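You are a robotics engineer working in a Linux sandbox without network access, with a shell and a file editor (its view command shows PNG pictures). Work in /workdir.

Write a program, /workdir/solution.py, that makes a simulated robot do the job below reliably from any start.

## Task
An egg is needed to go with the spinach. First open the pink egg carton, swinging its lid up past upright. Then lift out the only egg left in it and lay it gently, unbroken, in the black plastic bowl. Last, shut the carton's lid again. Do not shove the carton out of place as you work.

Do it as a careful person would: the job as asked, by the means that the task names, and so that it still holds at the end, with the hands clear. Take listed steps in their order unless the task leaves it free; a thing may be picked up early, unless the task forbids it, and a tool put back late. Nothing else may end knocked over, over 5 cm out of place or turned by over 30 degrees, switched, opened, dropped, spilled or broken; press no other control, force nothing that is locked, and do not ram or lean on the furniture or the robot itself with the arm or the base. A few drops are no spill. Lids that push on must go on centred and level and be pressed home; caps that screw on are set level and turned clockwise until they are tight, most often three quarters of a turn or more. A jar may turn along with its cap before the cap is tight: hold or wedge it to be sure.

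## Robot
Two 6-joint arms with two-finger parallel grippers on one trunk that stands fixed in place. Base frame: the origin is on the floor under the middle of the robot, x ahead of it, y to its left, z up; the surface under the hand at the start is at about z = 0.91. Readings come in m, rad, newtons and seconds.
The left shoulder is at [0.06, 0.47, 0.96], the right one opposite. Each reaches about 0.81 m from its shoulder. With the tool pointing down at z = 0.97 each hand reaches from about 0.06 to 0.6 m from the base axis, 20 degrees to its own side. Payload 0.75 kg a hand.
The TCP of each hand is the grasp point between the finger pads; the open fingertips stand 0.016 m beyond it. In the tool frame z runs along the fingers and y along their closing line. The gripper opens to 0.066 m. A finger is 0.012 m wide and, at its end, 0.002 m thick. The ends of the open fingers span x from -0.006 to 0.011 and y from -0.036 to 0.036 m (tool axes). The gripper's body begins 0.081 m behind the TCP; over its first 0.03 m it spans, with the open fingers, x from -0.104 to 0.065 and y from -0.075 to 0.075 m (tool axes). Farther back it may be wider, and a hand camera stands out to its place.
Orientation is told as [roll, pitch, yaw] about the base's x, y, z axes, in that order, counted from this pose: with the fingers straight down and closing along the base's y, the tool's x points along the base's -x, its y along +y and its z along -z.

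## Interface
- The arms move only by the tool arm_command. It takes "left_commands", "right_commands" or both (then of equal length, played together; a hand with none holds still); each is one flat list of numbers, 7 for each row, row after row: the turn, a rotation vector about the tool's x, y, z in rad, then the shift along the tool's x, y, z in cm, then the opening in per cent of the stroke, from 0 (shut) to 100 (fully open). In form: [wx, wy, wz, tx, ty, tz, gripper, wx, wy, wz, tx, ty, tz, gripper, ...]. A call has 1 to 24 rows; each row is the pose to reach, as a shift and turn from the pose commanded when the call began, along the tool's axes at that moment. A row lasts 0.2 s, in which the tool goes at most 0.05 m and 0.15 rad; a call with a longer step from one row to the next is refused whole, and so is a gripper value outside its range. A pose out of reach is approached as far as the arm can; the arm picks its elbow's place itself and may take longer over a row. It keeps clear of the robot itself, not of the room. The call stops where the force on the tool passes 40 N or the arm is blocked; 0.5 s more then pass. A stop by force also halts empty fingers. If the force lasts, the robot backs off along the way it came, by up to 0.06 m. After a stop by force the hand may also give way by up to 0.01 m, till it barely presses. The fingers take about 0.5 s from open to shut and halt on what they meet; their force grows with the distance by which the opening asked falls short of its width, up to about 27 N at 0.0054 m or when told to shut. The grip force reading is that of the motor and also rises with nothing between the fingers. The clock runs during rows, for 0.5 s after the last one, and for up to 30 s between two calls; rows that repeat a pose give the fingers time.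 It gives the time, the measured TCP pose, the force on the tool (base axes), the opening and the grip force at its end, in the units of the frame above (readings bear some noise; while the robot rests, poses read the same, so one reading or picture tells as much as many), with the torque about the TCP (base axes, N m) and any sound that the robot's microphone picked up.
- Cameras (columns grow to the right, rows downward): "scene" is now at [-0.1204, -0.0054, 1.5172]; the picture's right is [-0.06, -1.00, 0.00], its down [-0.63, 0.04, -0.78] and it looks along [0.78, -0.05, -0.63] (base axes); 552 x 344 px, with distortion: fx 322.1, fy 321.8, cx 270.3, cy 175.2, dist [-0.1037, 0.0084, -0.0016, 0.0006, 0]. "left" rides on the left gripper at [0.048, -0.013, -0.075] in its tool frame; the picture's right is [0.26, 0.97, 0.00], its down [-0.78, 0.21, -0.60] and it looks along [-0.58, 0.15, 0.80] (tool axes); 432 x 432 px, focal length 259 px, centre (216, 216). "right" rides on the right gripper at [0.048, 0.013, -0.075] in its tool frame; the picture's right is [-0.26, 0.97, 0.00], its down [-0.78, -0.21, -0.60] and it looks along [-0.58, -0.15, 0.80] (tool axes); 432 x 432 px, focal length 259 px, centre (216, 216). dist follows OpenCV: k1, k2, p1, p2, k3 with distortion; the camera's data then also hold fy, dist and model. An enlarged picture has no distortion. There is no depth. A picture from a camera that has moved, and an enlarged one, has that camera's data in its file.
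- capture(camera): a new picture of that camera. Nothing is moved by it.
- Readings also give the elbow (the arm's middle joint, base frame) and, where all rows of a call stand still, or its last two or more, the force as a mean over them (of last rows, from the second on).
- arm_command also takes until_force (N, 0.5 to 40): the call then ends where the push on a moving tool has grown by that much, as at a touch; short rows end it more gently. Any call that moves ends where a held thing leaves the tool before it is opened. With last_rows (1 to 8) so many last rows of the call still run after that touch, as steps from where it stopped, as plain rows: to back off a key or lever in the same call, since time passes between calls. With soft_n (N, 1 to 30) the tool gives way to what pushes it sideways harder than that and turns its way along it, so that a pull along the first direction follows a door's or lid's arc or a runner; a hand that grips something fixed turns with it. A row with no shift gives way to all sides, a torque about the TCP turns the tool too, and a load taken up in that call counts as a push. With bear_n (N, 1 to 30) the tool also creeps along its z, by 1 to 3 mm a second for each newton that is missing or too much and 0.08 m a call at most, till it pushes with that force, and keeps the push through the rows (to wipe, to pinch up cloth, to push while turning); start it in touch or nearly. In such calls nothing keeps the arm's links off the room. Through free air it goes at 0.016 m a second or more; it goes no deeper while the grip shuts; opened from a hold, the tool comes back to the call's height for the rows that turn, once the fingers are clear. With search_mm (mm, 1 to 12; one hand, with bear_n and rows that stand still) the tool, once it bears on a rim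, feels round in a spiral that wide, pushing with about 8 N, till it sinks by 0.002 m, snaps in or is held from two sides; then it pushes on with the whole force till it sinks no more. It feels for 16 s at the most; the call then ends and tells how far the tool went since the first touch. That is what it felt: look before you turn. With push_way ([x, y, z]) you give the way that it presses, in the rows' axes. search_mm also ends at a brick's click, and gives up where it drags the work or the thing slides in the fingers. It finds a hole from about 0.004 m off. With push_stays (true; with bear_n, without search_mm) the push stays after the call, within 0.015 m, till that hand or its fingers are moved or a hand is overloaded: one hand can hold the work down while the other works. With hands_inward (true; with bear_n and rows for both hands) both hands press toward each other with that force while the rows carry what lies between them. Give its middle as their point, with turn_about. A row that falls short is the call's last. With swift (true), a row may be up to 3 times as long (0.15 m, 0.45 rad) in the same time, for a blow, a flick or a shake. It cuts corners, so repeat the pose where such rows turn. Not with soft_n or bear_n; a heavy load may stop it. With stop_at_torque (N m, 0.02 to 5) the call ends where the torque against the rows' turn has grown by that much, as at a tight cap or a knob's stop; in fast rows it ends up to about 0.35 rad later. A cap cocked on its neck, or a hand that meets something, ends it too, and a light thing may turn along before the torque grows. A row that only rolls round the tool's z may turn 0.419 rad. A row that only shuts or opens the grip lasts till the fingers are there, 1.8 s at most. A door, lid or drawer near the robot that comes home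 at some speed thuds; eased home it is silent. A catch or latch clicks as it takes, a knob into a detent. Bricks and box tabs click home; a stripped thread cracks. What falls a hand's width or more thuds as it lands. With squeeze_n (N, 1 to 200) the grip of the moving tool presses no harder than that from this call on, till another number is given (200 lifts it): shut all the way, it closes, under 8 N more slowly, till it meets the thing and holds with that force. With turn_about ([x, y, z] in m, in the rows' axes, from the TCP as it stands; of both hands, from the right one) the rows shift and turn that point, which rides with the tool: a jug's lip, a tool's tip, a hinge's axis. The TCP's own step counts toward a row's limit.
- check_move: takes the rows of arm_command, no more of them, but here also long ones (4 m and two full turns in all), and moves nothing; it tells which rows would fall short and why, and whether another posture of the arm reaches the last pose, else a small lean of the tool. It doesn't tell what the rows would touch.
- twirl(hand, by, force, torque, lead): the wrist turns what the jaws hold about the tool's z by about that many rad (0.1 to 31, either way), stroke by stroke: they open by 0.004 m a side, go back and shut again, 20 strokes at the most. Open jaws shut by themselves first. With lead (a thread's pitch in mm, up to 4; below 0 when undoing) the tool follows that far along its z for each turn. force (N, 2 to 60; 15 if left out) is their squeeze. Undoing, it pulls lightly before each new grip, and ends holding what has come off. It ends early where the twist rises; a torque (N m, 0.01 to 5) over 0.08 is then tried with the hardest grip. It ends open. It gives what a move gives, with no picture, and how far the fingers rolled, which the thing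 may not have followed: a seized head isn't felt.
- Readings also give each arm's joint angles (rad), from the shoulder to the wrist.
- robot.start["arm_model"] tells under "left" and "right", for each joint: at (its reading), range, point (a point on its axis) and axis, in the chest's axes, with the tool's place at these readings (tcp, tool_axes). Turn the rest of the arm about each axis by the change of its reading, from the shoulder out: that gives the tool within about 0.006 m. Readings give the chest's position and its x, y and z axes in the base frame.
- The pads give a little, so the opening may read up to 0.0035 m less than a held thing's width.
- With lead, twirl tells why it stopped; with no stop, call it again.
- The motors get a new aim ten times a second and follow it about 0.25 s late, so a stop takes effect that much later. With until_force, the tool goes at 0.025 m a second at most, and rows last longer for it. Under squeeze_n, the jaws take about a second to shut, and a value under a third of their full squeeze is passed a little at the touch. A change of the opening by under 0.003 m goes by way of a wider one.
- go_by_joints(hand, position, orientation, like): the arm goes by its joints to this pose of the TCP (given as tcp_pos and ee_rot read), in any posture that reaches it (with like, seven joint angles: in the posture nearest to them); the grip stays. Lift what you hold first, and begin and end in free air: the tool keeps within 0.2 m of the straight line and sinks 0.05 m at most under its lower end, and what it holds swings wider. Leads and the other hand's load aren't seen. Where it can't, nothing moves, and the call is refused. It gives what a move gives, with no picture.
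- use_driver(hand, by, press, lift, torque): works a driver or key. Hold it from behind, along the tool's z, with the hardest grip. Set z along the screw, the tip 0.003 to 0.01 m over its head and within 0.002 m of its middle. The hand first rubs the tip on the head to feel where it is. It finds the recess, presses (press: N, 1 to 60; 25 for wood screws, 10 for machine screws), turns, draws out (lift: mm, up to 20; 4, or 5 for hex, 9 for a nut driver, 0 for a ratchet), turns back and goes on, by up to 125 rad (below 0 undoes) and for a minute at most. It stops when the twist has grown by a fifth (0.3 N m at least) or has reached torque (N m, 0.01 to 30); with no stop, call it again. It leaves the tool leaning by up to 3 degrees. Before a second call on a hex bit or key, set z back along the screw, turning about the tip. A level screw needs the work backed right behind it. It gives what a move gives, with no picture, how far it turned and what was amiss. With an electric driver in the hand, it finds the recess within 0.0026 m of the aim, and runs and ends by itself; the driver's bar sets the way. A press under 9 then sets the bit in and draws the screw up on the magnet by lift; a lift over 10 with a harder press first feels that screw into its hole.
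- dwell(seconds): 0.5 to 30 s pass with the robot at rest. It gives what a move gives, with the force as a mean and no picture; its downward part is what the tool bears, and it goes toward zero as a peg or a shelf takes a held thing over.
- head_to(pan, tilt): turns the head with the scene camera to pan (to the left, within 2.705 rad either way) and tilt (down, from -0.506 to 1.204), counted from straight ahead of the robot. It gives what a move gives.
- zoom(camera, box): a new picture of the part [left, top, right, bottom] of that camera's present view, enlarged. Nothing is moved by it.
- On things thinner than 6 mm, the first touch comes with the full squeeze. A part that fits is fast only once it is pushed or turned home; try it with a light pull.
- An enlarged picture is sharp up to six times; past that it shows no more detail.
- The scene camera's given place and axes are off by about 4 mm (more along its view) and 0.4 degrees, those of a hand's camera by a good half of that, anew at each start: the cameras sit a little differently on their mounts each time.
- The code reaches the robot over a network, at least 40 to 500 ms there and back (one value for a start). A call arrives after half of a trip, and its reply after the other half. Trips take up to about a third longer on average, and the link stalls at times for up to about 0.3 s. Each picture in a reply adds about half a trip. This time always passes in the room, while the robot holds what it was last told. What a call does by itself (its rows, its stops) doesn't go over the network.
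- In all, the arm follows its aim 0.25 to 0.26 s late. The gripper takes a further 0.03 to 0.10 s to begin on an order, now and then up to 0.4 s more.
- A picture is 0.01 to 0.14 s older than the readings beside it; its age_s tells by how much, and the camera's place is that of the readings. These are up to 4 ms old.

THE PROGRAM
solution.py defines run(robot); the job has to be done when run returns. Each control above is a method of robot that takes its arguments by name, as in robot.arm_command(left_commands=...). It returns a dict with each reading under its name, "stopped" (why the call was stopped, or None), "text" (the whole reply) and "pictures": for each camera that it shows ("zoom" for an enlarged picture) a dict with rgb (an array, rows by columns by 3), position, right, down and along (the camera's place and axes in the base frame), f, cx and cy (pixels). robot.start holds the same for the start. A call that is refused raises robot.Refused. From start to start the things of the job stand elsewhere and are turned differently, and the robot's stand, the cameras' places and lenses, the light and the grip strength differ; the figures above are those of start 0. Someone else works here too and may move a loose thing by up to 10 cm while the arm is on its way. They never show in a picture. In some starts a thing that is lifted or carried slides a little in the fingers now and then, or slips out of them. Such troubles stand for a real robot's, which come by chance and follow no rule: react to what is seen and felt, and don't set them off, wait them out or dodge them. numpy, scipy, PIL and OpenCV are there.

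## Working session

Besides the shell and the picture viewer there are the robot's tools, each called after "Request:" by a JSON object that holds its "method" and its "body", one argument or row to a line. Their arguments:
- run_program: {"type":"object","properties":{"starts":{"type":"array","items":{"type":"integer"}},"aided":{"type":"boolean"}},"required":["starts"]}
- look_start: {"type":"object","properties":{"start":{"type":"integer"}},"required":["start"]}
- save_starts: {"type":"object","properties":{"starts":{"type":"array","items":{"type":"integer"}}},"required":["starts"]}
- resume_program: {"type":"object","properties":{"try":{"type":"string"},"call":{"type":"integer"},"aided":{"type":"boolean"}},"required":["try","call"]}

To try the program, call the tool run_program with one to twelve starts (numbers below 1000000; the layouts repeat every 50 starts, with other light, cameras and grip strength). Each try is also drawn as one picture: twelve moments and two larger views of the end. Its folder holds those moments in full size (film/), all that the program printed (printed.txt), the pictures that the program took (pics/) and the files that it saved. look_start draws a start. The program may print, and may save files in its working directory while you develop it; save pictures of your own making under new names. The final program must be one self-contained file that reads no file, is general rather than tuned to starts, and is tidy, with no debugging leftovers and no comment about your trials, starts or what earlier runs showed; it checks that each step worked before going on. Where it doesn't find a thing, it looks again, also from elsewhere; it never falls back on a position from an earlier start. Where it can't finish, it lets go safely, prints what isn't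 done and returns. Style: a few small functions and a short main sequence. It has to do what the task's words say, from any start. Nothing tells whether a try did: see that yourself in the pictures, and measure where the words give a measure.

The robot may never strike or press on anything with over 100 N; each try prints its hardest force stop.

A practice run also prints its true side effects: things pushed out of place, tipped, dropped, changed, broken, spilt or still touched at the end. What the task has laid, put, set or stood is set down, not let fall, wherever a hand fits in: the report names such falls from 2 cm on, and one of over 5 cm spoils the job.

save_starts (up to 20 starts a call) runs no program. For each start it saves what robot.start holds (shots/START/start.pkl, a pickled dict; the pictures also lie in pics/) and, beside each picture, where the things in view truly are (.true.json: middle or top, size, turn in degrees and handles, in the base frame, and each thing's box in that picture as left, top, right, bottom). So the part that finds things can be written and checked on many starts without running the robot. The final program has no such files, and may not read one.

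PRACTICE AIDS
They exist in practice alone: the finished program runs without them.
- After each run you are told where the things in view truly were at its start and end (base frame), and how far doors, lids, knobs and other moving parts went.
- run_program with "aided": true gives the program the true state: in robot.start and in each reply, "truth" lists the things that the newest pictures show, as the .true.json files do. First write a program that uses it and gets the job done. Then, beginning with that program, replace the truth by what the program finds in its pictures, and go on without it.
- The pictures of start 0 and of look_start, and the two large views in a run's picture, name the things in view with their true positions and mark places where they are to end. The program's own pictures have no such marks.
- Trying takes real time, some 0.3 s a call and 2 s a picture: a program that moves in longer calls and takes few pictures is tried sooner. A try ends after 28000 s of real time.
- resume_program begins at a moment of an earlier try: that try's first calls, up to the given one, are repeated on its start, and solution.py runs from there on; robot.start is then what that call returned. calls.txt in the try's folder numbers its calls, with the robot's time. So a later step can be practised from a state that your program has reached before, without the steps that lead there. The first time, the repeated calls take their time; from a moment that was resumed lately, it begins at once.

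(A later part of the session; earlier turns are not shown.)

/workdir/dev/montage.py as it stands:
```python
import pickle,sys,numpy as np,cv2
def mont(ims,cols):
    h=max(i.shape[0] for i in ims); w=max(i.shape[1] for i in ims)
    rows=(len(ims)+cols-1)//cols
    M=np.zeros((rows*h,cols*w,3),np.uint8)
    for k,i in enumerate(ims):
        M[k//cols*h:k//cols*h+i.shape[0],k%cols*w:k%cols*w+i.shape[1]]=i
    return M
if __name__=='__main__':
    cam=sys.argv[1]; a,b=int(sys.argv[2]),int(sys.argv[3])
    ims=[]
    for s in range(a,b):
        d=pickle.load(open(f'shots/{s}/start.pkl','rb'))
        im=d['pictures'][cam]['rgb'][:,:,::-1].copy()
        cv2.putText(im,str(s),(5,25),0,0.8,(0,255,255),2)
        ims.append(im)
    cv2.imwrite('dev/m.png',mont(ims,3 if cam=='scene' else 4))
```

```bash
cd /workdir && ls && wc -l src/*.py solution.py && cat build.sh && cat src/f_scene.py
```

```text
build.sh
dev
pics
runs
shots
solution.py
src
start0
    70 src/a_geo.py
   179 src/b_arm.py
   196 src/c_vis.py
    62 src/d_model.py
    80 src/e_hand.py
   174 src/f_scene.py
   340 src/g_job.py
  1145 solution.py
  2246 total
#!/bin/bash
cd /workdir
cat src/a_geo.py src/b_arm.py src/c_vis.py src/d_model.py src/e_hand.py src/f_scene.py src/g_job.py > /tmp/all.py
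if [ "$1" = final ]; then grep -v '#D$' /tmp/all.py > solution.py; else cat /tmp/all.py dev/devhooks.py $1 > solution.py; fi
python3 -m pyflakes solution.py 2>/dev/null; python3 -c "import solution"; wc -l solution.py
# ---------------------------------------------------------------- the scene

MIDDLE = np.array([0.5, 0.05, TABLE])
WORKTOP = grid(0.3, 0.5, 0, steps=81)
HEAD_TURNS = [(0.4, 0.0), (-0.4, 0.0), (0.0, 0.25), (0.0, 0.0)]     # pan and tilt from the head's first pose
EGG_SEEN = 0.05     # the least score of an egg; a highlight in the bowl stays below it


class Scene:
    """The robot and what it has last seen."""

    def __init__(self, robot):
        self.robot = robot
        self.arms = [Arm(robot, "left"), Arm(robot, "right")]
        self.carton = self.lid = self.bowl = self.egg = self.head = None
        self.head_error = np.zeros(3)
        rgb = robot.start["pictures"]["scene"]["rgb"]
        low, high = np.percentile(rgb[..., 1], [70, 95])
        self.tint = tint_of(rgb, (rgb[..., 1] >= low) & (rgb[..., 1] <= high))
        self.holder = self.held = None      # the arm that holds the egg, and the egg's pose in its tool

    def look(self, point=None, radius=0.2):
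        """The head camera's picture, enlarged round a point if one is given, with the arms hidden."""
        if point is None:
            view = self.head = View(self.robot.capture(camera="scene")["pictures"]["scene"], self.tint)
        else:
            size = np.array(self.head.size[::-1])
            half = size * min(0.5, radius * self.head.focal[0] / self.head.depth(point) / size[0])
            centre = np.clip(self.head.project(point)[0], half, size - half)
            corners = [int(x) for x in (*(centre - half), *(centre + half))]
            view = View(self.robot.zoom(camera="scene", box=corners)["pictures"]["zoom"], self.tint)
        view.at[:3, 3] += self.head_error
        view.hidden = view.cover([part for arm in self.arms for part in arm.solids()], grow=3)
        return view

    def find(self, *finders):
        """Run the finders on a new picture; for one that fails, turn the head and look again."""
        self.look()
        for finder in finders:
            poses = iter(np.add(HEAD_TURNS, self.robot.start["head pan, tilt"]).tolist())
            while not finder(self):
                pan, tilt = next(poses, (None, None))
                if pan is None:
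                    raise Trouble(f"cannot {finder.__name__.replace('_', ' the ')}")
                self.robot.head_to(pan=pan, tilt=min(tilt, 1.2))
                self.robot.dwell(seconds=0.5)
                self.look()

    def in_tray(self, point):
        return np.all(np.abs(place(np.linalg.inv(self.carton), point)[:2]) < [0.05, HALF_LENGTH])

    def in_bowl(self, point):
        return norm(point[:2] - self.bowl[:2]) < 0.06

    def is_open(self):
        return self.lid > deg(98)

    def sight_carton(self, arm, wide=False):
        self.lid, = sight(arm, "carton", lambda move, lid: carton_model(move @ self.carton, lid), ("pink", "rose"),
                          0.4, [self.lid], [0.04], wide=wide)

    def sight_egg(self, arm, wide=False):
        lean = sight(arm, "egg", lambda move, *lean: egg_model(move @ leant(self.egg, *lean)), ("white",) * 2,
                     0.58, [0, 0], [0.15, 0.15], [place(self.carton, TRAY_FRONT)] * (self.holder is None), wide)
        self.egg = leant(self.egg, *lean)

    def sight_bowl(self, arm, wide=False):
        sight(arm, "bowl", lambda move: (bowl_model(move @ pose(self.bowl))[0], []), ("drab",) * 2, 0.45,
              in_front=[place(arm.true() @ self.held, 1.1 * EGG)], wide=wide)


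def find_carton(scene):
    """Fit the carton from where it was last seen, else from the pinkest spot of the worktop.

    Its known size also tells how far the head camera sits off along its view.
    """
    rough = MIDDLE + best_shift(scene.head, carton_model(pose(MIDDLE), scene.lid or 0)[0], "rose", WORKTOP)[0]
    view = scene.look(rough + 0.05 * UP, 0.27)

    def standing(x):
        return pose([x[0], x[1], TABLE], spin(x[2] * UP))

    def model(x):
        return carton_model(shifted(standing(x), -x[4] * view.at[:3, 2]), x[3])

    def fit_from(start, lid_spread=0.3, depth_spread=0.015):
        return fit(view, model, start, [0.02, 0.02, 0.2, lid_spread, depth_spread], ("pink", "rose"), [12, 8, 6, 4, 3, 2, 2])

    def guess(turn, lid):
        shift, score = best_shift(view, model([*rough[:2], turn, lid, 0])[0], "pink", grid(0.09, 0.06, 0, steps=21))
        return score, [*(rough + shift)[:2], turn, lid, 0]

    fits = []
    if scene.carton is not None:
        fits.append(fit_from([*scene.carton[:2, 3], np.arctan2(*scene.carton[1::-1, 0]), scene.lid, 0], 0.03, 0.001))
    if not fits or fits[0][2] < 0.7:
        fits += [fit_from(max(guess(turn, lid) for turn in deg(np.arange(-45, 46, 15)))[1])
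                 for lid in deg([5, 20, 35, 50, 65, 80, 110])]
    x, _, share = max(fits, key=lambda found: found[2])
    debug(view, model(x), f"find carton sh {share:.2f} {x[:2].round(4)} {np.round(x[2:4] * 57.3, 1)} {x[4]:.4f}")  #D
    if share < 0.6:
        return False
    scene.carton, scene.lid = standing(x), x[3]
    scene.head_error += x[4] * view.at[:3, 2]
    scene.head.at[:3, 3] += x[4] * view.at[:3, 2]
    return True


def find_bowl(scene):
    """Try the blackest bowl-shaped spots of the worktop, the likeliest first, in enlarged pictures."""
    def model(x):
        return bowl_model(pose([x[0], x[1], TABLE]))

    def fit_in(view, start, reaches):
        return fit(view, model, start[:2], [0.02, 0.02], ("black",) * 2, reaches)

    shifts, guesses = WORKTOP, []
    for _ in range(8):
        shift = best_shift(scene.head, model(MIDDLE)[0], "black", shifts)[0]
        shifts = shifts[norm(shifts - shift, axis=1) > 0.08]
        rough = MIDDLE + shift + best_shift(scene.head, model(MIDDLE + shift)[0], "black", grid(0.03, 0.03, 0))[0]
        guesses.append(fit_in(scene.head, rough, [4, 3, 2, 2]))
    for rough, _, _ in sorted(guesses, key=lambda found: -found[2])[:3]:
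        view = scene.look(np.r_[rough, TABLE + 0.03], 0.25)
        x, _, share = fit_in(view, rough, [10, 6, 4, 3, 2, 2])
        debug(view, model(x), f"find bowl sh {share:.2f} {[round(float(f[2]), 2) for f in guesses]} {x.round(4)}")  #D
        if share > 0.45:
            scene.bowl = np.r_[x, TABLE]
            return True
    return False


def egg_near(scene, point, radius):
    """The best egg round the point in an enlarged picture: its score (outline times contrast) and its pose."""
    point = np.r_[point[:2], TABLE + 0.03]
    view = scene.look(point, 0.2)
    view.hidden |= view.cover([place(scene.carton, TRAY_FRONT)], grow=2)
    view.hidden |= view.cover(bowl_model(pose(scene.bowl))[0]) & ~view.cover([BOWL_MOUTH * [0.95, 0.95, 1] + scene.bowl])
    spot = point + best_shift(view, [EGG + point], "white", grid(radius, radius, 0, steps=71))[0]
    height = EGG_IN_CELL if scene.in_tray(spot) else EGG_RADIUS + BOWL_FLOOR * scene.in_bowl(spot)
    expected = np.r_[view.on_level(view.project(spot), TABLE + height)[0], 0, 0]

    def fit_from(axes):
        x, _, share = fit(view, lambda x: egg_model(leant(pose(x[:3], axes), *x[3:])), expected,
                          [0.01, 0.01, 0.002, 0.2, 0.1], ("white",) * 2, [6, 4, 3, 2, 2])
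        return share + 0.1 * axes[2, 2], leant(pose(x[:3], axes), *x[3:])

    lying = [spin(turn * UP) @ spin([0, np.pi / 2, 0]) for turn in deg(np.arange(0, 360, 45))]
    share, egg = max(map(fit_from, lying + [np.eye(3)] * int(scene.in_tray(spot))), key=lambda found: found[0])
    score = share * contrast(view, "white", *edging(view, egg_model(egg)[0], 250))
    debug(view, egg_model(egg), f"find egg sh {score * 10:.2f} {egg[:3, 3].round(4)} {egg[:3, 2].round(2)}")  #D
    return score, egg


def find_egg(scene):
    """Look in the carton, in the bowl, where the egg last was and at the whitest spots of the worktop."""
    places = [(scene.carton[:3, 3], 0.15), (scene.bowl, 0.05)]
    if scene.egg is not None:
        places.append((scene.egg[:3, 3], 0.06))
    shifts = WORKTOP[MIDDLE[0] + WORKTOP[:, 0] < scene.carton[0, 3] + HINGE[0]]
    for _ in range(4):
        shift = best_shift(scene.head, [EGG + MIDDLE + 0.025 * UP], "white", shifts)[0]
        shifts = shifts[norm(shifts - shift, axis=1) > 0.05]
        places.append((MIDDLE + shift, 0.05))
    best = EGG_SEEN
    for point, radius in places:
        score, egg = egg_near(scene, point, radius)
        if score > best:
            best, scene.egg = score, egg
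        if best > 1.6 * EGG_SEEN:
            break
    return best > EGG_SEEN
```

```bash
cd /workdir && cat src/g_job.py
```

```text
# ---------------------------------------------------------------- the steps

OPEN, HALF_OPEN, SHUT = deg(105), deg(62), deg(4)
PINCH_LEAN = deg(13)                        # how the lid's front wall leans between the pads
TIP = np.array([0.0032, 0.0, 0.0166])       # the middle of the fingertips, in tool axes
SQUEEZE = 8.0
CARRY_HEIGHT = 0.10


def back(T, distance):
    return T @ pose([0, 0, -distance])


def room(poses, points):
    """How far the hand's body and wrist keep from the points in these tool poses."""
    local = np.vstack([place(np.linalg.inv(T), points) for T in poses])
    return np.max(np.abs(local - [-0.02, 0, -0.19]) - [0.085, 0.075, 0.11], 1).min(initial=1.0)


def choose(plans, task, avoid=np.zeros((0, 3))):
    """The first of these (arm, tool poses, ...) that is done with ease and room to spare, else the easiest."""
    best, most = None, 0.0
    for plan in plans:
        ease = min(plan[0].ease(*plan[1]), 0.05 + 5 * room(plan[1], avoid))
        if ease > most:
            best, most = plan, ease
        if ease > 0.25:
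            break
    if best is None:
        raise Trouble(f"no arm can reach to {task}")
    print('   plan', task, best[0].side, round(most, 2), best[1][-1][:3, 3].round(3), best[1][-1][:3, 2].round(2))  #D
    return best


def nearest_first(scene, thing):
    return sorted(scene.arms, key=lambda arm: norm(arm.shoulder - thing[:3, 3]))


def park(arm):
    """Draw an empty hand back along its fingers, then up and aside."""
    if arm.opening < 100:
        arm.grip(100)
    if arm.true()[2, 3] < TABLE + 0.18:
        clear = back(arm.true(), 0.05)
        arm.go(clear, shifted(clear, max(0, TABLE + 0.15 - clear[2, 3]) * UP))
    arm.swing(PARKED)


# The lid is worked with the hand turned on its side, one finger above the other.

def at_lid(scene, arm, angle, point, tilt, outward=0.0, behind=0.0):
    """The pose that brings the fingertips, or a spot lower by `outward`, to a point of the lid."""
    axes = scene.carton[:3, :3] @ tool_axes(0, tilt, deg(90) * arm.sign)
    finger = TIP - [0, np.sign(axes[2, 1]) * outward, behind]
    return tool_at(place(lid_frame(scene.carton, angle), point), axes, finger)


def reach_for_lid(scene, arc_at, task):
    """Choose the arm and the place along the lid for arc_at(arm, y), and sight the carton from above."""
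    arm, arc = choose(((arm, arc_at(arm, y * arm.sign)) for arm in nearest_first(scene, scene.carton)
                       for y in (0.09, 0.12, 0.02, -0.02, -0.09)), task, BOWL[1] + scene.bowl)
    if arm.astray:
        axes = scene.carton[:3, :3] @ tool_axes(0, deg(35))
        arm.swing(arm.solve(tool_at(place(scene.carton, [0, 0, 0.05]), axes, [0, 0, 0.18])))
        scene.sight_carton(arm, wide=True)
    return arm, arc


def open_lid(scene):
    """Slip the lower finger of the open hand under the lid's lip and swing the lid up."""
    def arc_at(arm, y):
        angles = np.linspace(max(scene.lid - deg(3.4), deg(1)), OPEN, 12)
        x, z = (np.interp(angles, deg([15, 30, 45, 60, 75]), table)
                for table in ([-0.097, -0.096, -0.088, -0.078, -0.075], [0, 0, 0.003, 0.014, 0.026]))
        return [at_lid(scene, arm, angles[k], [x[k], y, z[k]], deg(68 + 0.6 * k), STROKE / 2) for k in range(12)]

    arm, arc = reach_for_lid(scene, arc_at, "open the lid")
    inward = scene.carton[:3, 0]
    arm.swing(arm.solve(shifted(arc[0], 0.09 * UP - 0.075 * inward)))
    arm.go(shifted(arc[0], 0.05 * UP - 0.075 * inward))
    scene.sight_carton(arm, wide=True)
    arm.go(shifted(arc[0], -0.03 * inward), within=0.003)
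    scene.sight_carton(arm)
    arm.go(shifted(arc[0], -0.014 * inward), speed=0.006, within=0.002)
    arm.go(arc[0], speed=0.006, within=0.0025)
    tell(arm, 'inserted')  #D
    arm.go(*arc[1:], speed=0.008, within=0.003)
    scene.lid = OPEN
    tell(arm, 'opened')  #D


def turn_lid_down(scene):
    """Pinch the lid's front wall and turn it about the hinge; a mere push would slide the empty carton."""
    def arc_at(arm, y):
        return [at_lid(scene, arm, angle, [-0.0985, y, 0.012], np.pi - angle - PINCH_LEAN)
                for angle in np.linspace(scene.lid, HALF_OPEN, 10)]

    arm, arc = reach_for_lid(scene, arc_at, "pinch the lid")
    arm.swing(arm.solve(shifted(arc[0], -0.13 * scene.carton[:3, 0])))
    scene.sight_carton(arm, wide=True)
    arm.go(back(arc[0], 0.05), within=0.003)
    scene.sight_carton(arm)
    arm.go(back(arc[0], 0.015), speed=0.01)
    arm.go(arc[0], speed=0.006, within=0.002)
    arm.grip(0, rows=7, squeeze_n=SQUEEZE)
    tell(arm, 'pinched')  #D
    arm.go(*(shifted(T, 0.002 * UP) for T in arc[1:]), speed=0.005)
    tell(arm, 'turned')  #D
    scene.lid = HALF_OPEN
    arm.grip(100)
    tell(arm, 'let go')  #D
    clear = shifted(arm.true(), -0.06 * scene.carton[:3, 0])
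    arm.go(clear, shifted(clear, 0.06 * UP))
    tell(arm, 'clear')  #D


def press_lid(scene):
    """Bear down on the lid's top edge with the back of the lower finger until the lid is home."""
    def arc_at(arm, y):
        return [at_lid(scene, arm, angle, [-0.0942, y, 0.0293], deg(52), STROKE / 2 + 0.007 + 0.004 * angle, 0.012)
                for angle in np.linspace(scene.lid, 0, 10)]

    arm, arc = reach_for_lid(scene, arc_at, "press the lid")
    above = shifted(arc[0], 0.03 * UP)
    arm.swing(arm.solve(shifted(above, -0.1 * scene.carton[:3, 0])))
    scene.sight_carton(arm, wide=True)
    arm.go(above, within=0.003)
    arm.go(*arc, speed=0.006)
    tell(arm, 'pressed')  #D
    scene.lid = 0.0
    arm.go(shifted(arc[-1], 0.03 * UP))


def shut_lid(scene):
    if scene.lid > HALF_OPEN + deg(6):
        turn_lid_down(scene)
    else:
        press_lid(scene)


def closes_on_egg(arm, widest):
    arm.grip(0, rows=7, squeeze_n=SQUEEZE)
    tell(arm, 'gripped')  #D
    return 0.038 < arm.gap < widest


def note_held(scene, arm):
    scene.holder, scene.held = arm, np.linalg.inv(arm.true()) @ scene.egg


def carry(scene, *targets, speed=0.012, within=None):
    """Move the hand that holds the egg, and feel that the egg is still there."""
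    arm = scene.holder
    try:
        arm.go(*targets, speed=speed, within=within)
    finally:
        tell(arm, 'carried')  #D
        scene.egg = arm.true() @ scene.held
        if arm.reply["stopped"]:
            arm.grip(0, rows=7, squeeze_n=SQUEEZE)
        if arm.gap < 0.03:
            scene.holder = None
            raise Trouble("the egg slipped out of the fingers")


def pick_egg(scene):
    """Pinch the egg across its girth, with the hand clear of the lid, and lift it.

    In the tray the fingertips come to rest on the cell's walls, which end level with that girth.
    """
    centre, axis = scene.egg[:3, 3], scene.egg[:3, 2]
    in_tray, upright = scene.in_tray(centre), abs(axis[2]) > 0.7
    facing = np.arctan2(*(scene.carton[:3, 0] if upright else axis * np.sign(axis[0]))[1::-1])

    def plans():
        for arm, tilt, turn in itertools.product(nearest_first(scene, scene.egg), (12, 18, 25, 32, 40), (0, 15)):
            depth = [-0.0003 * max(0, tilt - 18), 0, 0.002] if in_tray else [0, 0, 0.011]
            T, lifted = (tool_at(point, tool_axes(facing - deg(turn) * arm.sign, deg(lean)), TIP - depth)
                         for point, lean in ((centre, tilt), (np.r_[centre[:2], TABLE + 0.09], tilt + 10)))
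            bracket = place(np.linalg.inv(lid_frame(scene.carton, scene.lid)) @ T, [-0.104, 0, -0.081])
            if bracket[2] < -0.015 or abs(bracket[1]) > HALF_LENGTH + 0.08:
                yield arm, [back(T, 0.08), T, lifted]

    arm, (above, at, lifted) = choose(plans(), "pick up the egg")
    arm.swing(arm.solve(shifted(above, 0.04 * UP)))
    if in_tray:
        scene.sight_carton(arm, wide=True)
    arm.go(above)
    scene.sight_egg(arm, wide=not (in_tray and upright))
    arm.go(back(at, 0.035), speed=0.012, within=0.003)
    scene.sight_egg(arm)
    for _ in range(3):
        arm.go(back(at, 0.015), speed=0.008, within=0.002)
        arm.grip(100 * (0.047 if in_tray else 0.056) / STROKE)
        arm.go(at, speed=0.003)
        print('      tip-egg', ((place(arm.true(), TIP) - centre) * 1000).round(1))  #D
        if closes_on_egg(arm, 0.043):       # any wider, and a cell's wall is pinched with it
            note_held(scene, arm)
            carry(scene, shifted(arm.true(), 0.005 * UP), speed=0.001)      # lets a finger slip off the cell's wall
            return carry(scene, lifted, speed=0.008)
        at = shifted(at, 0.003 * UP * np.sign(arm.gap - 0.041))
        arm.grip(100)
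    raise Trouble("the fingers do not close on the egg")


def hand_over(scene):
    """Pass the egg to the other hand, low over the worktop, the two jaws crosswise."""
    giver = scene.holder
    taker, = (arm for arm in scene.arms if arm is not giver)

    def plans():
        for y, x, heading in itertools.product((0, -0.05, 0.05), (-0.11, -0.15, -0.19), (90, 75)):
            spot = np.array([scene.carton[0, 3] + x, y, TABLE + CARRY_HEIGHT])
            offer = tool_axes(-giver.sign * deg(heading), deg(62), -giver.sign * deg(90))
            take = tool_axes(-taker.sign * deg(90), deg(62))
            if taker.ease(*(tool_at(spot, take, [0, 0, away]) for away in (0.09, -0.01))) > 0.25:
                yield giver, [tool_at(spot, offer, scene.held[:3, 3])], take

    _, (offer,), axes = choose(plans(), "hand the egg over")
    carry(scene, offer)
    take = tool_at(scene.egg[:3, 3], axes, TIP - [0, 0, 0.013])
    taker.swing(taker.solve(shifted(back(take, 0.10), 0.04 * UP)))
    taker.go(take @ pose([0.012, 0, -0.10]))
    scene.sight_egg(taker, wide=True)
    taker.go(back(take, 0.05), speed=0.012, within=0.003)
    scene.sight_egg(taker)
    taker.go(back(take, 0.025), speed=0.008, within=0.002)
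    taker.go(take, speed=0.006, within=0.002)
    if not closes_on_egg(taker, 0.056):
        raise Trouble(f"the {taker.side} hand missed the egg")
    note_held(scene, taker)
    park(giver)


def laying_plans(arm, held, spot):
    """Tool poses that hold the egg over a spot and on it; a tilted hand reaches a little beyond, to clear a rim."""
    for tilt in (10, 20, 30, 38):
        axes = tool_axes(np.arctan2(*(spot - arm.shoulder)[1::-1]), deg(tilt))
        resting = spot + axes[:, 2] * [0.015, 0.015, 0] - place(pose(axes=axes @ held[:3, :3]), EGG)[:, 2].min() * UP
        yield arm, [tool_at(resting + height * UP, axes, held[:3, 3]) for height in (0.085, 0.001)]


def lay_egg(scene, spots, sight_from_above=None):
    """Carry the egg over the first of the spots that its hand reaches, lower it till it rests and let go."""
    arm, (above, down) = choose((plan for spot in spots for plan in laying_plans(scene.holder, scene.held, spot)),
                                "lay the egg down")
    short_of = shifted(above, 0.01 * UP + 0.045 * above[:3, 0] * [1, 1, 0])
    carry(scene, shifted(arm.true(), max(0, short_of[2, 3] - arm.true()[2, 3]) * UP), short_of)
    if sight_from_above:
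        sight_from_above(arm, wide=True)
    carry(scene, above, shifted(down, 0.04 * UP), within=0.004)
    carry(scene, shifted(down, 0.014 * UP), speed=0.008, within=0.003)
    carry(scene, down, speed=0.003)
    scene.holder = None
    arm.grip(min(100, 100 * (arm.gap + 0.012) / STROKE))
    tell(arm, 'released')  #D
    arm.go(shifted(back(arm.true(), 0.02), 0.015 * UP), speed=0.008)


def move_egg(scene):
    if scene.holder is None:
        pick_egg(scene)
    floor = scene.bowl + BOWL_FLOOR * UP
    if all(arm.ease(*poses) < 0.1 for arm, poses in list(laying_plans(scene.holder, np.eye(4), floor))[:3]):
        hand_over(scene)
    lay_egg(scene, [floor], scene.sight_bowl)


# ---------------------------------------------------------------- the job

def survey(scene, *finders):
    """Take the hands out of the head camera's way, and find things anew."""
    for arm in scene.arms:
        if arm is not scene.holder:
            park(arm)
    if scene.holder:
        low_by = max(0, TABLE + CARRY_HEIGHT - scene.egg[2, 3])
        risen = shifted(back(scene.holder.true(), 0.3 * low_by), 0.8 * low_by * UP)
        aside = np.array([scene.carton[0, 3] - 0.12, 0.42 * scene.holder.sign, TABLE + CARRY_HEIGHT + 0.02])
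        carry(scene, risen, tool_at(aside, tool_axes(0, deg(20)), scene.held[:3, 3]))
    scene.find(*finders)


def lid_is_open(scene):
    survey(scene, find_carton, find_bowl)
    return scene.is_open()


def egg_is_in_bowl(scene):
    if scene.holder:
        survey(scene, find_carton, find_bowl)
        return False
    survey(scene, find_carton, find_bowl, find_egg)
    return scene.in_bowl(scene.egg[:3, 3])


def lid_is_shut(scene):
    survey(scene, find_carton)
    return scene.lid < SHUT


STEPS = [("open the carton", open_lid, lid_is_open),
         ("lay the egg in the bowl", move_egg, egg_is_in_bowl),
         ("shut the carton", shut_lid, lid_is_shut)]


def achieve(scene, act, done, tries=6):
    """Look and act by turns until the step is seen to be done."""
    for left in reversed(range(tries + 1)):
        try:
            if done(scene):
                return True
            save(scene, f'{act.__name__}{left}')  #D
            if left:
                act(scene)
        except (Trouble, scene.robot.Refused) as trouble:
            print("Trouble:", trouble)
    return False


def let_go(scene):
    """Lay the egg, if it is still held, on a free spot of the worktop, and clear the hands."""
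    try:
        if scene.holder:
            spots = [np.array([scene.carton[0, 3] - 0.12, y * scene.holder.sign, TABLE]) for y in (0.1, 0.2, 0.3, 0.0)]
            lay_egg(scene, [spot for spot in spots if norm(spot - scene.bowl) > 0.17])
        for arm in scene.arms:
            park(arm)
    except (Trouble, scene.robot.Refused) as trouble:
        print("Trouble:", trouble)


def run(robot):
    scene = Scene(robot)
    for k, (_, act, done) in enumerate(STEPS):
        if not achieve(scene, act, done):
            let_go(scene)
            print("Not done:", "; ".join(name for name, *_ in STEPS[k:]))
            return
    print("Done: the egg lies in the bowl and the carton is shut.")
```

```bash
cd /workdir && cat src/c_vis.py && cat dev/sl.py dev/lg.py && python3 dev/sl.py 032_start21 4 0.7 '[15,16]'
```

```text
# ---------------------------------------------------------------- pictures

FAINT = 0.02        # the least step in a map that counts as an edge


class View:
    """A picture with its camera; `at` is the camera's pose (x right, y down, z along)."""

    def __init__(self, picture, tint=1.0):
        self.rgb = (picture["rgb"] / tint).astype(np.float32)
        self.size = self.rgb.shape[:2]
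        self.at = pose(picture["position"], Rotation.from_matrix(
            np.transpose([picture[key] for key in ("right", "down", "along")])).as_matrix())
        self.focal = np.array([picture["f"], picture.get("fy", picture["f"])])
        self.centre = np.array([picture["cx"], picture["cy"]])
        self.dist = np.array(picture.get("dist", np.zeros(5)), float)
        self.hidden = np.zeros(self.size, bool)
        r, g, b = np.moveaxis(self.rgb, 2, 0)
        rose = np.minimum(r, b) - g
        red, bright = gaussian_filter(r - g, 0.7) / (gaussian_filter(r, 0.7) + 25), gaussian_filter(g, 0.6)
        drab = -0.04 * np.log(bright + 10) - red
        self.maps = {
            "pink": gaussian_filter(rose, 0.7) / (gaussian_filter(np.maximum(r, b), 0.7) + 25),
            "rose": gaussian_filter(rose, 0.5) / 200,
            "light": gaussian_filter(self.rgb.mean(2), 0.5) / 500,
            "white": bright / 500 - np.abs(red),
            "drab": drab,
            "black": drab + np.minimum(red, 0) - np.maximum(gaussian_filter(4 * r - 3 * g, 0.7), bright) / 1250}

    def depth(self, points):
        return (points - self.at[:3, 3]) @ self.at[:3, 2]

    def project(self, points):
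        local = (np.atleast_2d(points) - self.at[:3, 3]) @ self.at[:3, :3]
        flat = local[:, :2] / np.maximum(local[:, 2:], 0.005)
        r2 = np.minimum(np.sum(flat ** 2, 1, keepdims=True), 2)
        return flat * (1 + self.dist[0] * r2 + self.dist[1] * r2 ** 2) * self.focal + self.centre

    def on_level(self, pixels, z):
        """Where the rays through pixels meet the level plane at height z."""
        flat = bent = (np.atleast_2d(pixels) - self.centre) / self.focal
        for _ in range(6):
            r2 = np.sum(flat ** 2, 1, keepdims=True)
            flat = bent / (1 + self.dist[0] * r2 + self.dist[1] * r2 ** 2)
        rays = np.c_[flat, np.ones(len(flat))] @ self.at[:3, :3].T
        return self.at[:3, 3] + rays * ((z - self.at[2, 3]) / np.minimum(rays[:, 2:], -1e-3))

    def front_part(self, points):
        """The corners of a convex solid's part in front of the camera, as weightings of its own corners."""
        depth, unit = self.depth(points) - 0.01, np.eye(len(points))
        i, j = (index.ravel() for index in np.meshgrid(np.flatnonzero(depth > 0), np.flatnonzero(depth <= 0)))
        share = (depth[i] / (depth[i] - depth[j]))[:, None]
        return np.vstack([unit[depth > 0], unit[i] * (1 - share) + unit[j] * share])

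    def cover(self, solids, grow=0, pad=0):
        """Mask of the convex solids."""
        mask = np.zeros(np.add(self.size, 2 * pad), np.uint8)
        for points in solids:
            if self.depth(points).max() > 0.01:
                corners = np.round((self.project(self.front_part(points) @ points) + pad - 0.5) * 8).astype(np.int32)
                cv2.fillConvexPoly(mask, cv2.convexHull(corners), 1, shift=3)
        return cv2.dilate(mask, disc(grow)) > 0

    def sample(self, image, pixels):
        return map_coordinates(image, [pixels[..., 1] - 0.5, pixels[..., 0] - 0.5], order=1, mode="nearest")

    def shows(self, pixels):
        x, y = np.clip(pixels.astype(int), 0, np.subtract(self.size[::-1], 1)).T
        return (np.minimum(x, y) > 2) & (x < self.size[1] - 3) & (y < self.size[0] - 3) & ~self.hidden[y, x]


def tint_of(rgb, grey):
    """A camera's colour cast, from the pixels that show grey things."""
    colours = gaussian_filter(rgb + 2.0, (1, 1, 0))[grey]
    return np.median(colours / colours.mean(1, keepdims=True), 0)


def disc(radius):
    return cv2.getStructuringElement(cv2.MORPH_ELLIPSE, (2 * radius + 1,) * 2)


def outline(view, solids, marks):
    """Points along the solids' joint outline and round the flat marks that face the camera.

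    Gives each point as a weighting of the model's corners, its normal in the picture
    (from the bright side to the dark) and the name of the map in which its edge shows.
    """
    covered, count = view.cover(solids).astype(np.uint8), len(corners_of((solids, marks)))
    blends, normals, kinds, first = [np.zeros((0, count))], [np.zeros((0, 2))], [], 0
    for points, kind in [(points, None) for points in solids] + marks:
        loop, before, first = view.front_part(points), first, first + len(points)
        face, ray = np.cross(points[1] - points[0], points[2] - points[1]), view.at[:3, 3] - points[0]
        if len(loop) == 0 or (kind and face @ ray < 0.25 * norm(face) * norm(ray)):
            continue
        loop = loop[cv2.convexHull(view.project(loop @ points).astype(np.float32), returnPoints=False)[:, 0]]
        pixels, depth = view.project(loop @ points), view.depth(loop @ points)
        side = np.roll(pixels, -1, 0) - pixels
        length = norm(side, axis=1) + 1e-9
        run = np.r_[0, np.cumsum(length)]
        along = np.arange(0, run[-1], 2.0 if kind else 4.0)
        k = np.searchsorted(run, along, "right") - 1
        share = (along - run[k]) / length[k]
        spot, normal = pixels[k] + side[k] * share[:, None], side[k, ::-1] * [1, -1] / length[k, None]
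        normal *= np.sign(np.sum(normal * (spot - pixels.mean(0)), 1))[:, None]
        keep = view.shows(spot) & (np.abs(share - 0.5) < 0.35 if kind else view.sample(covered, spot + 2 * normal) == 0)
        k, following, share = k[keep], (k[keep] + 1) % len(loop), share[keep]
        share = (share * depth[k] / (share * depth[k] + (1 - share) * depth[following]))[:, None]
        blends.append(np.pad(loop[k] * (1 - share) + loop[following] * share, ((0, 0), (before, count - first))))
        normals.append(normal[keep] * (-1 if kind else 1))
        kinds += [kind] * len(k)
    return np.vstack(blends), np.vstack(normals), np.array(kinds, object)


def corners_of(model):
    return np.vstack(model[0] + [points for points, _ in model[1]])


def nearest_edges(view, spots, normals, kinds, rim, reach):
    """How far along its normal each spot's edge lies, and how strong that is."""
    steps = np.arange(-reach - 1, reach + 1.01, 0.5)
    probes = spots[:, None] + steps[:, None] * normals[:, None]
    values = np.zeros(probes.shape[:2])
    for kind in set(kinds):
        values[kinds == kind] = view.sample(view.maps[kind or rim], probes[kinds == kind])
    drop, steps = values[:, :-4] - values[:, 4:], steps[2:-2]
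    peak = np.argmax(drop * (1 - 0.3 * (steps / reach) ** 2), 1)
    strength = drop[np.arange(len(drop)), peak]
    weight = np.clip(drop - 0.6 * strength[:, None], 0, None) * (np.abs(steps - steps[peak, None]) <= 2)
    return weight @ steps / (weight.sum(1) + 1e-9), strength


def fit(view, model, expected, spread, rims, reaches, start=None):
    """Fit model(x) -> (solids, marks) to the picture's edges; x is held to `expected` by its spread.

    Gives x, its covariance, and the share of the outline that lies on an edge.
    """
    x, prior = np.array(expected if start is None else start, float), np.diag(1 / np.square(spread))
    for reach in reaches:
        shape = model(x)
        blend, normals, kinds = outline(view, *shape)
        if len(blend) < 12:
            return x, np.linalg.inv(prior), 0.0
        spots = view.project(blend @ corners_of(shape))
        miss, strength = nearest_edges(view, spots, normals, kinds, rims[reach <= 2], reach)
        J = np.transpose([np.sum((view.project(blend @ corners_of(model(x + d))) - spots) * normals, 1) / 1e-4
                          for d in 1e-4 * np.eye(len(x))])
        weight = 0.15 * (strength > FAINT) / (1 + (miss / max(0.8, reach / 3)) ** 2)
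        information = J.T * weight @ J + prior
        x += np.linalg.solve(information, J.T @ (weight * miss) - prior @ (x - expected))
    return x, np.linalg.inv(information), np.mean((strength > FAINT) & (np.abs(miss) < 1.2))


def edging(view, solids, most):
    """Pixels in a band along the solids' outline, and which of them lie inside."""
    pad = 80
    inside = view.cover(solids, pad=pad)
    width = int(np.clip(np.sqrt(inside.sum()) / 8, 3, 12))
    band = view.cover(solids, grow=width, pad=pad) & (cv2.erode(inside.astype(np.uint8), disc(width)) == 0)
    rows, columns = (index[::band.sum() // most + 1] for index in np.nonzero(band))
    return np.c_[columns, rows] + 0.5 - pad, inside[rows, columns]


def contrast(view, kind, pixels, inside):
    """For each row of pixels, by how much those inside stand out in a map."""
    x, y = np.moveaxis(np.clip(pixels + 1, 0, np.add(view.size[::-1], 1)).astype(int), -1, 0)
    seen, values = np.pad(~view.hidden, 1)[y, x], np.pad(view.maps[kind], 1)[y, x]
    (inner, n), (outer, m) = (((values * seen) @ part, seen @ part) for part in (1.0 * inside, 1.0 - inside))
    return (inner / (n + 1) - outer / (m + 1)) * np.sqrt(n * m) / len(inside) * 2


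def best_shift(view, solids, kind, shifts):
    """Of these shifts over the table, the one at which the solids stand out best, and by how much."""
    pixels, inside = edging(view, solids, 250)
    spots = view.on_level(pixels, np.vstack(solids)[:, 2].mean()) + shifts[:, None]
    scores = contrast(view, kind, view.project(spots.reshape(-1, 3)).reshape(len(shifts), -1, 2), inside)
    return shifts[scores.argmax()], scores.max()


def best_swings(view, solids, kind, limit, count):
    """Turns about the camera, up to `limit` about each axis, to the few spots at which the solids stand out best."""
    pixels, inside = edging(view, solids, 700)
    rays = np.c_[(pixels - view.centre) / view.focal, np.ones(len(pixels))]

    def scores_of(trials):
        turned = rays @ spin(trials).transpose(0, 2, 1)
        return contrast(view, kind, turned[..., :2] / turned[..., 2:] * view.focal + view.centre, inside)

    coarse = grid(limit, limit, limit)
    scores, aims = scores_of(coarse), spin(coarse) @ rays.mean(0)
    for _ in range(count):
        best = scores.argmax()
        scores[norm(aims - aims[best], axis=1) < 0.18] = -np.inf
        fine = coarse[best] + coarse / 5
        yield view.at[:3, :3] @ fine[scores_of(fine).argmax()]


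import sys,pickle,cv2,numpy as np,glob
sys.path.insert(0,'/workdir/dev')
from montage import mont
# sl.py run cols scale [index expr | text filter]
ims=[]; cols=int(sys.argv[2]); sc=float(sys.argv[3])
for run in sys.argv[1].split(','):
  for d in sorted(glob.glob('/workdir/runs/'+run+'*')):
    try: L,_=pickle.load(open(d+'/log.pkl','rb'))
    except Exception as e: print(d,e); continue
    a=sys.argv[4] if len(sys.argv)>4 else 'range(len(L))'
    idx=[k for k,l in enumerate(L) if any(w in l['text'] for w in a[1:].split('|'))] if a[0]=='/' else eval(a)
    if len(sys.argv)>5: idx=eval('idx'+sys.argv[5])
    for k in idx:
        if k>=len(L): continue
        im=cv2.resize(L[k]['rgb'][:,:,::-1],None,fx=sc,fy=sc,interpolation=cv2.INTER_CUBIC if sc>1 else cv2.INTER_AREA)
        for u in L[k]['spots']: cv2.circle(im,tuple((u*sc).astype(int)),1 if sc>1.2 else 0,(0,255,0),-1)
        cv2.putText(im,f"{d.split('/')[-1]} {k} {L[k]['text'][:40]}",(4,14),0,0.45,(0,255,255),1); ims.append(im)
cv2.imwrite('/workdir/dev/m.png',mont(ims,cols))
import sys,pickle,glob,numpy as np,cv2
sys.path.insert(0,'/workdir'); sys.path.insert(0,'/workdir/dev')
import solution as S
from solution import *
from montage import mont
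def load(run):
    return pickle.load(open(glob.glob('/workdir/runs/'+run+'*')[0]+'/log.pkl','rb'))[0]
def view_of(l):
    at=l['at']
    v=View(dict(rgb=l['rgb'],position=at[:3,3],right=at[:3,0],down=at[:3,1],along=at[:3,2],f=l['focal'][0],fy=l['focal'][1],cx=l['centre'][0],cy=l['centre'][1],dist=l['dist']))
    v.hidden=np.unpackbits(l['hidden'])[:v.size[0]*v.size[1]].reshape(v.size).astype(bool)
    return v
def draw(v,sc=2,shape=None,lines=(),text='',gamma=1):
    im=cv2.resize((255*(v.rgb/255)**gamma).astype(np.uint8)[:,:,::-1],None,fx=sc,fy=sc,interpolation=cv2.INTER_CUBIC if sc>1 else cv2.INTER_AREA)
    if shape is not None:
        b,n,k=outline(v,*shape)
        if len(b):
            for u in v.project(b@corners_of(shape)): cv2.circle(im,tuple((u*sc).astype(int)),1 if sc>1.2 else 0,(0,255,0),-1)
    for P,c in lines:
        cv2.polylines(im,[np.round(v.project(P)*sc*8-4).astype(np.int32)],False,c,1,cv2.LINE_AA,3)
    cv2.putText(im,text,(4,14),0,0.45,(0,255,255),1)
    return im
from builtins import print
```

```bash
cd /workdir && cat src/d_model.py src/e_hand.py && cat dev/devhooks.py
```

```text
# ---------------------------------------------------------------- the things

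def rounded(front, back, half, z, radius=0.011):
    angles = (np.arange(4)[:, None] + np.linspace(0, 1, 4)).ravel() * np.pi / 2
    x = np.repeat([back - radius, front + radius, front + radius, back - radius], 4)
    y = np.repeat([half - radius, half - radius, radius - half, radius - half], 4)
    return np.c_[x + radius * np.cos(angles), y + radius * np.sin(angles), np.full(16, z)]


def lathe(profile, sides=16):
    """A solid of revolution about z from (radius, height) pairs."""
    angles = np.arange(sides) * 2 * np.pi / sides
    return np.vstack([np.c_[r * np.cos(angles), r * np.sin(angles), np.full(sides, z)] for r, z in profile])


# The carton's frame: x to the back, y along it, z up from the table. The lid's frame lies in the hinge.
HINGE = np.array([0.053, 0.0, 0.040])
LID_DEPTH, HALF_LENGTH, CELL = 0.106, 0.148, 0.048
CELLS = np.array([[(i - 0.5) * CELL, (j - 2.5) * CELL, 0] for i in range(2) for j in range(6)])
CUP = lathe([(0.0120, 0), (0.0170, 0.005), (0.0213, 0.015), (0.0255, 0.028), (0.0245, 0.036)])
TRAY = [CUP + cell for cell in CELLS] + [
    np.vstack([rounded(-0.053, 0.053, HALF_LENGTH, z, 0.006) for z in (0.036, 0.040)])]
TRAY_FRONT = np.array([[x, y, z] for x, z in ((-0.0407, 0.048), (-0.053, 0.04), (-0.045, 0)) for y in (-0.14, 0.14)])
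LID = [np.vstack([rounded(-LID_DEPTH, 0, HALF_LENGTH, z) for z in (0, 0.003)]),
       np.vstack([rounded(-0.102, -0.004, 0.144, 0.003), rounded(-0.0942, -0.0115, 0.137, 0.0293)])]
LID_MARKS = [(np.array([[-0.0818, -0.0513], [-0.0584, -0.0513], [-0.0584, 0.0563], [-0.0818, 0.0563]]) @ np.eye(2, 3)
              + 0.0293 * UP, "rose")] + [
    (np.array([[-0.0971, y + 0.0087, 0.0072], [-0.0971, y - 0.0087, 0.0072],
               [-0.0956, y - 0.0087, 0.0164], [-0.0956, y + 0.0087, 0.0164]]), "light") for y in (-CELL, CELL)]

BOWL = [lathe([(0.055, 0), (0.073, 0.055)], 32), lathe([(0.0815, 0.052), (0.0815, 0.059)], 32)]
BOWL_MOUTH = lathe([(0.0763, 0.059)], 32)
BOWL_FLOOR = 0.003

# The egg stands along z, with its widest girth at the origin.
EGG_RADIUS, EGG_IN_CELL = 0.0212, 0.0317
EGG = lathe([(EGG_RADIUS * np.sin(t) * (1 + 0.13 * np.cos(t)), 0.0035 - 0.028 * np.cos(t))
             for t in np.linspace(0.1, np.pi - 0.1, 13)], 20)


def lid_frame(carton, angle):
    return carton @ pose(HINGE, spin([0, angle, 0]))


def carton_model(carton, angle):
    lid = lid_frame(carton, angle)
    return ([place(carton, part) for part in TRAY] + [place(lid, part) for part in LID],
            [(place(lid, points), kind) for points, kind in LID_MARKS])


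def bowl_model(bowl):
    return [place(bowl, part) for part in BOWL], [(place(bowl, BOWL_MOUTH), "light")]


def egg_model(egg):
    return [place(egg, EGG)], []


def leant(egg, about_x, about_y):
    return egg @ pose(axes=spin([about_x, about_y, 0]))


# ---------------------------------------------------------------- the hand's camera

def nominal_mount(arm):
    along, right = np.array([-0.577, 0.153 * arm.sign, 0.802]), np.array([0.256 * arm.sign, 0.967, 0])
    axes = Rotation.from_matrix(np.transpose([right, np.cross(along, right), along])).as_matrix()
    return pose([0.048, -0.013 * arm.sign, -0.075], axes)


def study_camera(arm, views):
    """Learn where the camera truly sits on the tool, and its colour cast, from the open fingers in its pictures."""
    camera = views[0]
    camera.at = nominal_mount(arm)
    ends = np.vstack([finger[FINGER_EDGES] for finger in fingers(STROKE)])
    share = np.linspace(0.08, 0.92, 14)[:, None, None]
    points = (ends[:, 0] * (1 - share) + ends[:, 1] * share).reshape(-1, 3)
    course = camera.project(points + 0.01 * np.tile(ends[:, 1] - ends[:, 0], (len(share), 1))) - camera.project(points)
    normals = course[:, ::-1] * [1, -1] / norm(course, axis=1)[:, None]
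    offset = np.zeros(3)
    for span, blur in ((0.007, 2.0), (0.001, 0.8)):
        spots = camera.project(points - offset)
        J = np.transpose([np.sum((camera.project(points - offset - d) - spots) * normals, 1) / 1e-4
                          for d in 1e-4 * np.eye(3)])
        probes = spots[:, None] + np.arange(-40.5, 40.6, 0.5)[:, None] * normals[:, None]
        tones = np.array([[view.sample(np.sqrt(gaussian_filter(view.rgb[..., c], 0.7) + 8), probes)
                           for c in range(3)] for view in views])
        edge = gaussian_filter(np.minimum(norm(tones[..., 2:] - tones[..., :-2], axis=1), 2 / blur).mean(0), (0, blur))
        trials = grid(span, span, span, steps=23)
        where = np.clip(np.round((trials @ J.T + 40) * 2).astype(int), 0, 160)
        offset = offset + trials[edge[np.arange(len(points)), where].mean(1).argmax()]
    camera.at = arm.mount = shifted(nominal_mount(arm), offset)
    arm.tint = tint_of(views[1].rgb, camera.cover([finger[:7] for finger in fingers(STROKE)]))


def hand_view(arm):
    """A picture from the hand at rest, its camera placed by the arm's true pose and its fingers hidden."""
    arm.take(arm.robot.dwell(seconds=0.5))
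    picture = arm.robot.capture(camera=arm.side)["pictures"][arm.side]
    if arm.mount is None:
        study_camera(arm, [View(picture), View(arm.robot.start["pictures"][arm.side])])
        print('   tint', arm.side, arm.tint.round(2))  #D
    view = View(picture, arm.tint)
    view.at = arm.true() @ arm.mount
    view.hidden = view.cover([place(arm.true(), finger) for finger in fingers(arm.gap)], grow=6)
    return view


def sight(arm, name, model, rims, least, start=(), spread=(), in_front=(), wide=False):
    """Fit a thing of known place in the hand's picture, and so learn where the hand truly is.

    model(move, *extra) gives the thing's shape, moved by a pose; its fitted extras are returned.
    At least the share `least` of its outline has to show.
    A thing far from its place may have been moved: that is believed only at a second try,
    when the head camera has found it anew.
    """
    leeway = 0.012 if not wide else 0.08 if arm.astray else 0.03
    view, tool = hand_view(arm), arm.true()
    view.hidden |= view.cover(in_front, grow=8)

    def shape(x):
        return model(tool @ np.linalg.inv(nudged(tool, x)), *x[6:])

    def guesses():
        yield expected
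        for nearer in (0, -0.008, 0.008, -0.016, 0.016) if wide else (0,):
            x = np.r_[0, 0, 0, nearer * tool[:3, 2], start]
            for swing in best_swings(view, shape(x)[0], rims[0], min(deg(18), 7 * leeway), 3 if arm.astray else 1):
                yield x - np.r_[swing, np.cross(swing, tool[:3, 3] - view.at[:3, 3]), 0 * x[6:]]

    expected, spread = np.r_[np.zeros(6), start], np.r_[[0.05] * 3, [0.012] * 3, spread]
    fits = [fit(view, shape, expected, spread, rims, [16, 12, 8, 6, 4, 3, 2, 2, 2], guess) for guess in guesses()]
    x, covariance, share = max(fits, key=lambda found: round(20 * found[2]))
    if arm.astray: print('      shares', [round(f[2], 2).item() for f in fits if f[2]])  #D
    debug(view, shape(x), f"{name} {arm.side} sh {share:.2f} r {np.round(x[:3] * 57.3, 1)} t {np.round(x[3:6] * 1000, 1)} ex {np.round(x[6:] * 57.3, 1)} sd {np.round(np.sqrt(np.diag(covariance))[3:6] * 1000, 1)}")  #D
    arm.astray = share < least or norm(x[3:6]) > leeway
    if arm.astray:
        raise Trouble(f"the {arm.side} hand does not see the {name} where it was")
    arm.learn(nudged(tool, x), covariance[:6, :6])
    return x[6:]




# ---- development hooks
import pickle as _pk
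_LOG = []
import builtins as _b
_out = None
def print(*a, **k):
    global _out
    if _out is None: _out = open('log.txt', 'w', buffering=1)
    _b.print(*a, **k, file=_out)
    if str(a[0])[:4] in ('Trou', 'Done', 'Not '): _b.print(*(str(x)[:110] for x in a))
_TR = []
def trails(arm, ways): _TR.append((arm.side, arm.reply['t'], arm.q.copy(), arm.aim - arm.q, ways, arm.trail.copy()))
def moved(arm, T, within):
    e = twist_to(T, arm.true())
    print('        ~', arm.reply['t'], within, 'err', (e[3:] * 1000).round(1), 'rot', (e[:3] * 57.3).round(1), 'lead', ((arm.aim - arm.q) * 1000).round().astype(int), 'dq', ((arm.solve(T, arm.q) - arm.q) * 1000).round().astype(int) if arm.solve(T, arm.q) is not None else None, 'bowl', truth(arm.reply).get('black plastic bowl', {}).get('centre'))
def debug(view, shape, text):
    print('  [%d]' % len(_LOG), text)
    spots = np.zeros((0, 2))
    if shape is not None:
        blend, normals, kinds = outline(view, *shape)
        if len(blend): spots = view.project(blend @ corners_of(shape))
    _LOG.append(dict(rgb=view.rgb.clip(0, 255).astype(np.uint8), at=view.at, focal=view.focal, centre=view.centre, dist=view.dist, hidden=np.packbits(view.hidden), spots=spots, text=text))
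def dump(extra=None): _pk.dump((_LOG, extra), open('log.pkl', 'wb'))
def truth(rep): return {t['name']: t for t in rep.get('truth', [])}
def tell(arm, tag=''):
    T = truth(arm.reply); g = lambda n, k: T.get(n, {}).get(k)
    print('    ', tag, arm.side[0], 't', arm.reply['t'], arm.true()[:3, 3].round(4), 'j5', arm.q[4].round(2), 'str', round(norm(arm.chain(arm.q)[2][4] - arm.shoulder), 3), 'F', round(norm(arm.reply[arm.side + '_wrist_force'])), 'gap', arm.gap, arm.reply[arm.side + '_finger_force'], *(('| lid', g('egg carton lid', 'now'), 'ct', g('egg carton', 'centre'), g('egg carton', 'yaw'), 'egg', g('egg', 'centre'), g('egg', 'tilt'), 'bowl', g('black plastic bowl', 'centre')) if T else ()), arm.reply.get('sound', ''))
def save(scene, name):
    strip = lambda o, *skip: {k: v for k, v in vars(o).items() if k not in ('robot', 'reply') + skip}
    _pk.dump((strip(scene, 'arms', 'holder', 'head'), [strip(a) for a in scene.arms], scene.holder and scene.holder.side, max(a.reply['t'] for a in scene.arms)), open(name + '.pkl', 'wb'))
    print('saved', name, max(a.reply['t'] for a in scene.arms))
def restore(robot, path):
    d, arms, holder, _ = _pk.load(open(path, 'rb'))
    scene = Scene.__new__(Scene); vars(scene).update(d, robot=robot, arms=[], holder=None)
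    for a in arms:
        arm = Arm.__new__(Arm); vars(arm).update(a, robot=robot); arm.take(robot.dwell(seconds=.5)); vars(arm).setdefault('trail', np.array([-STICTION, STICTION])); scene.arms.append(arm)
        if arm.side == holder: scene.holder = arm
    return scene
main = run
def run(robot):
    try: main(robot)
    finally: dump(_TR)
```

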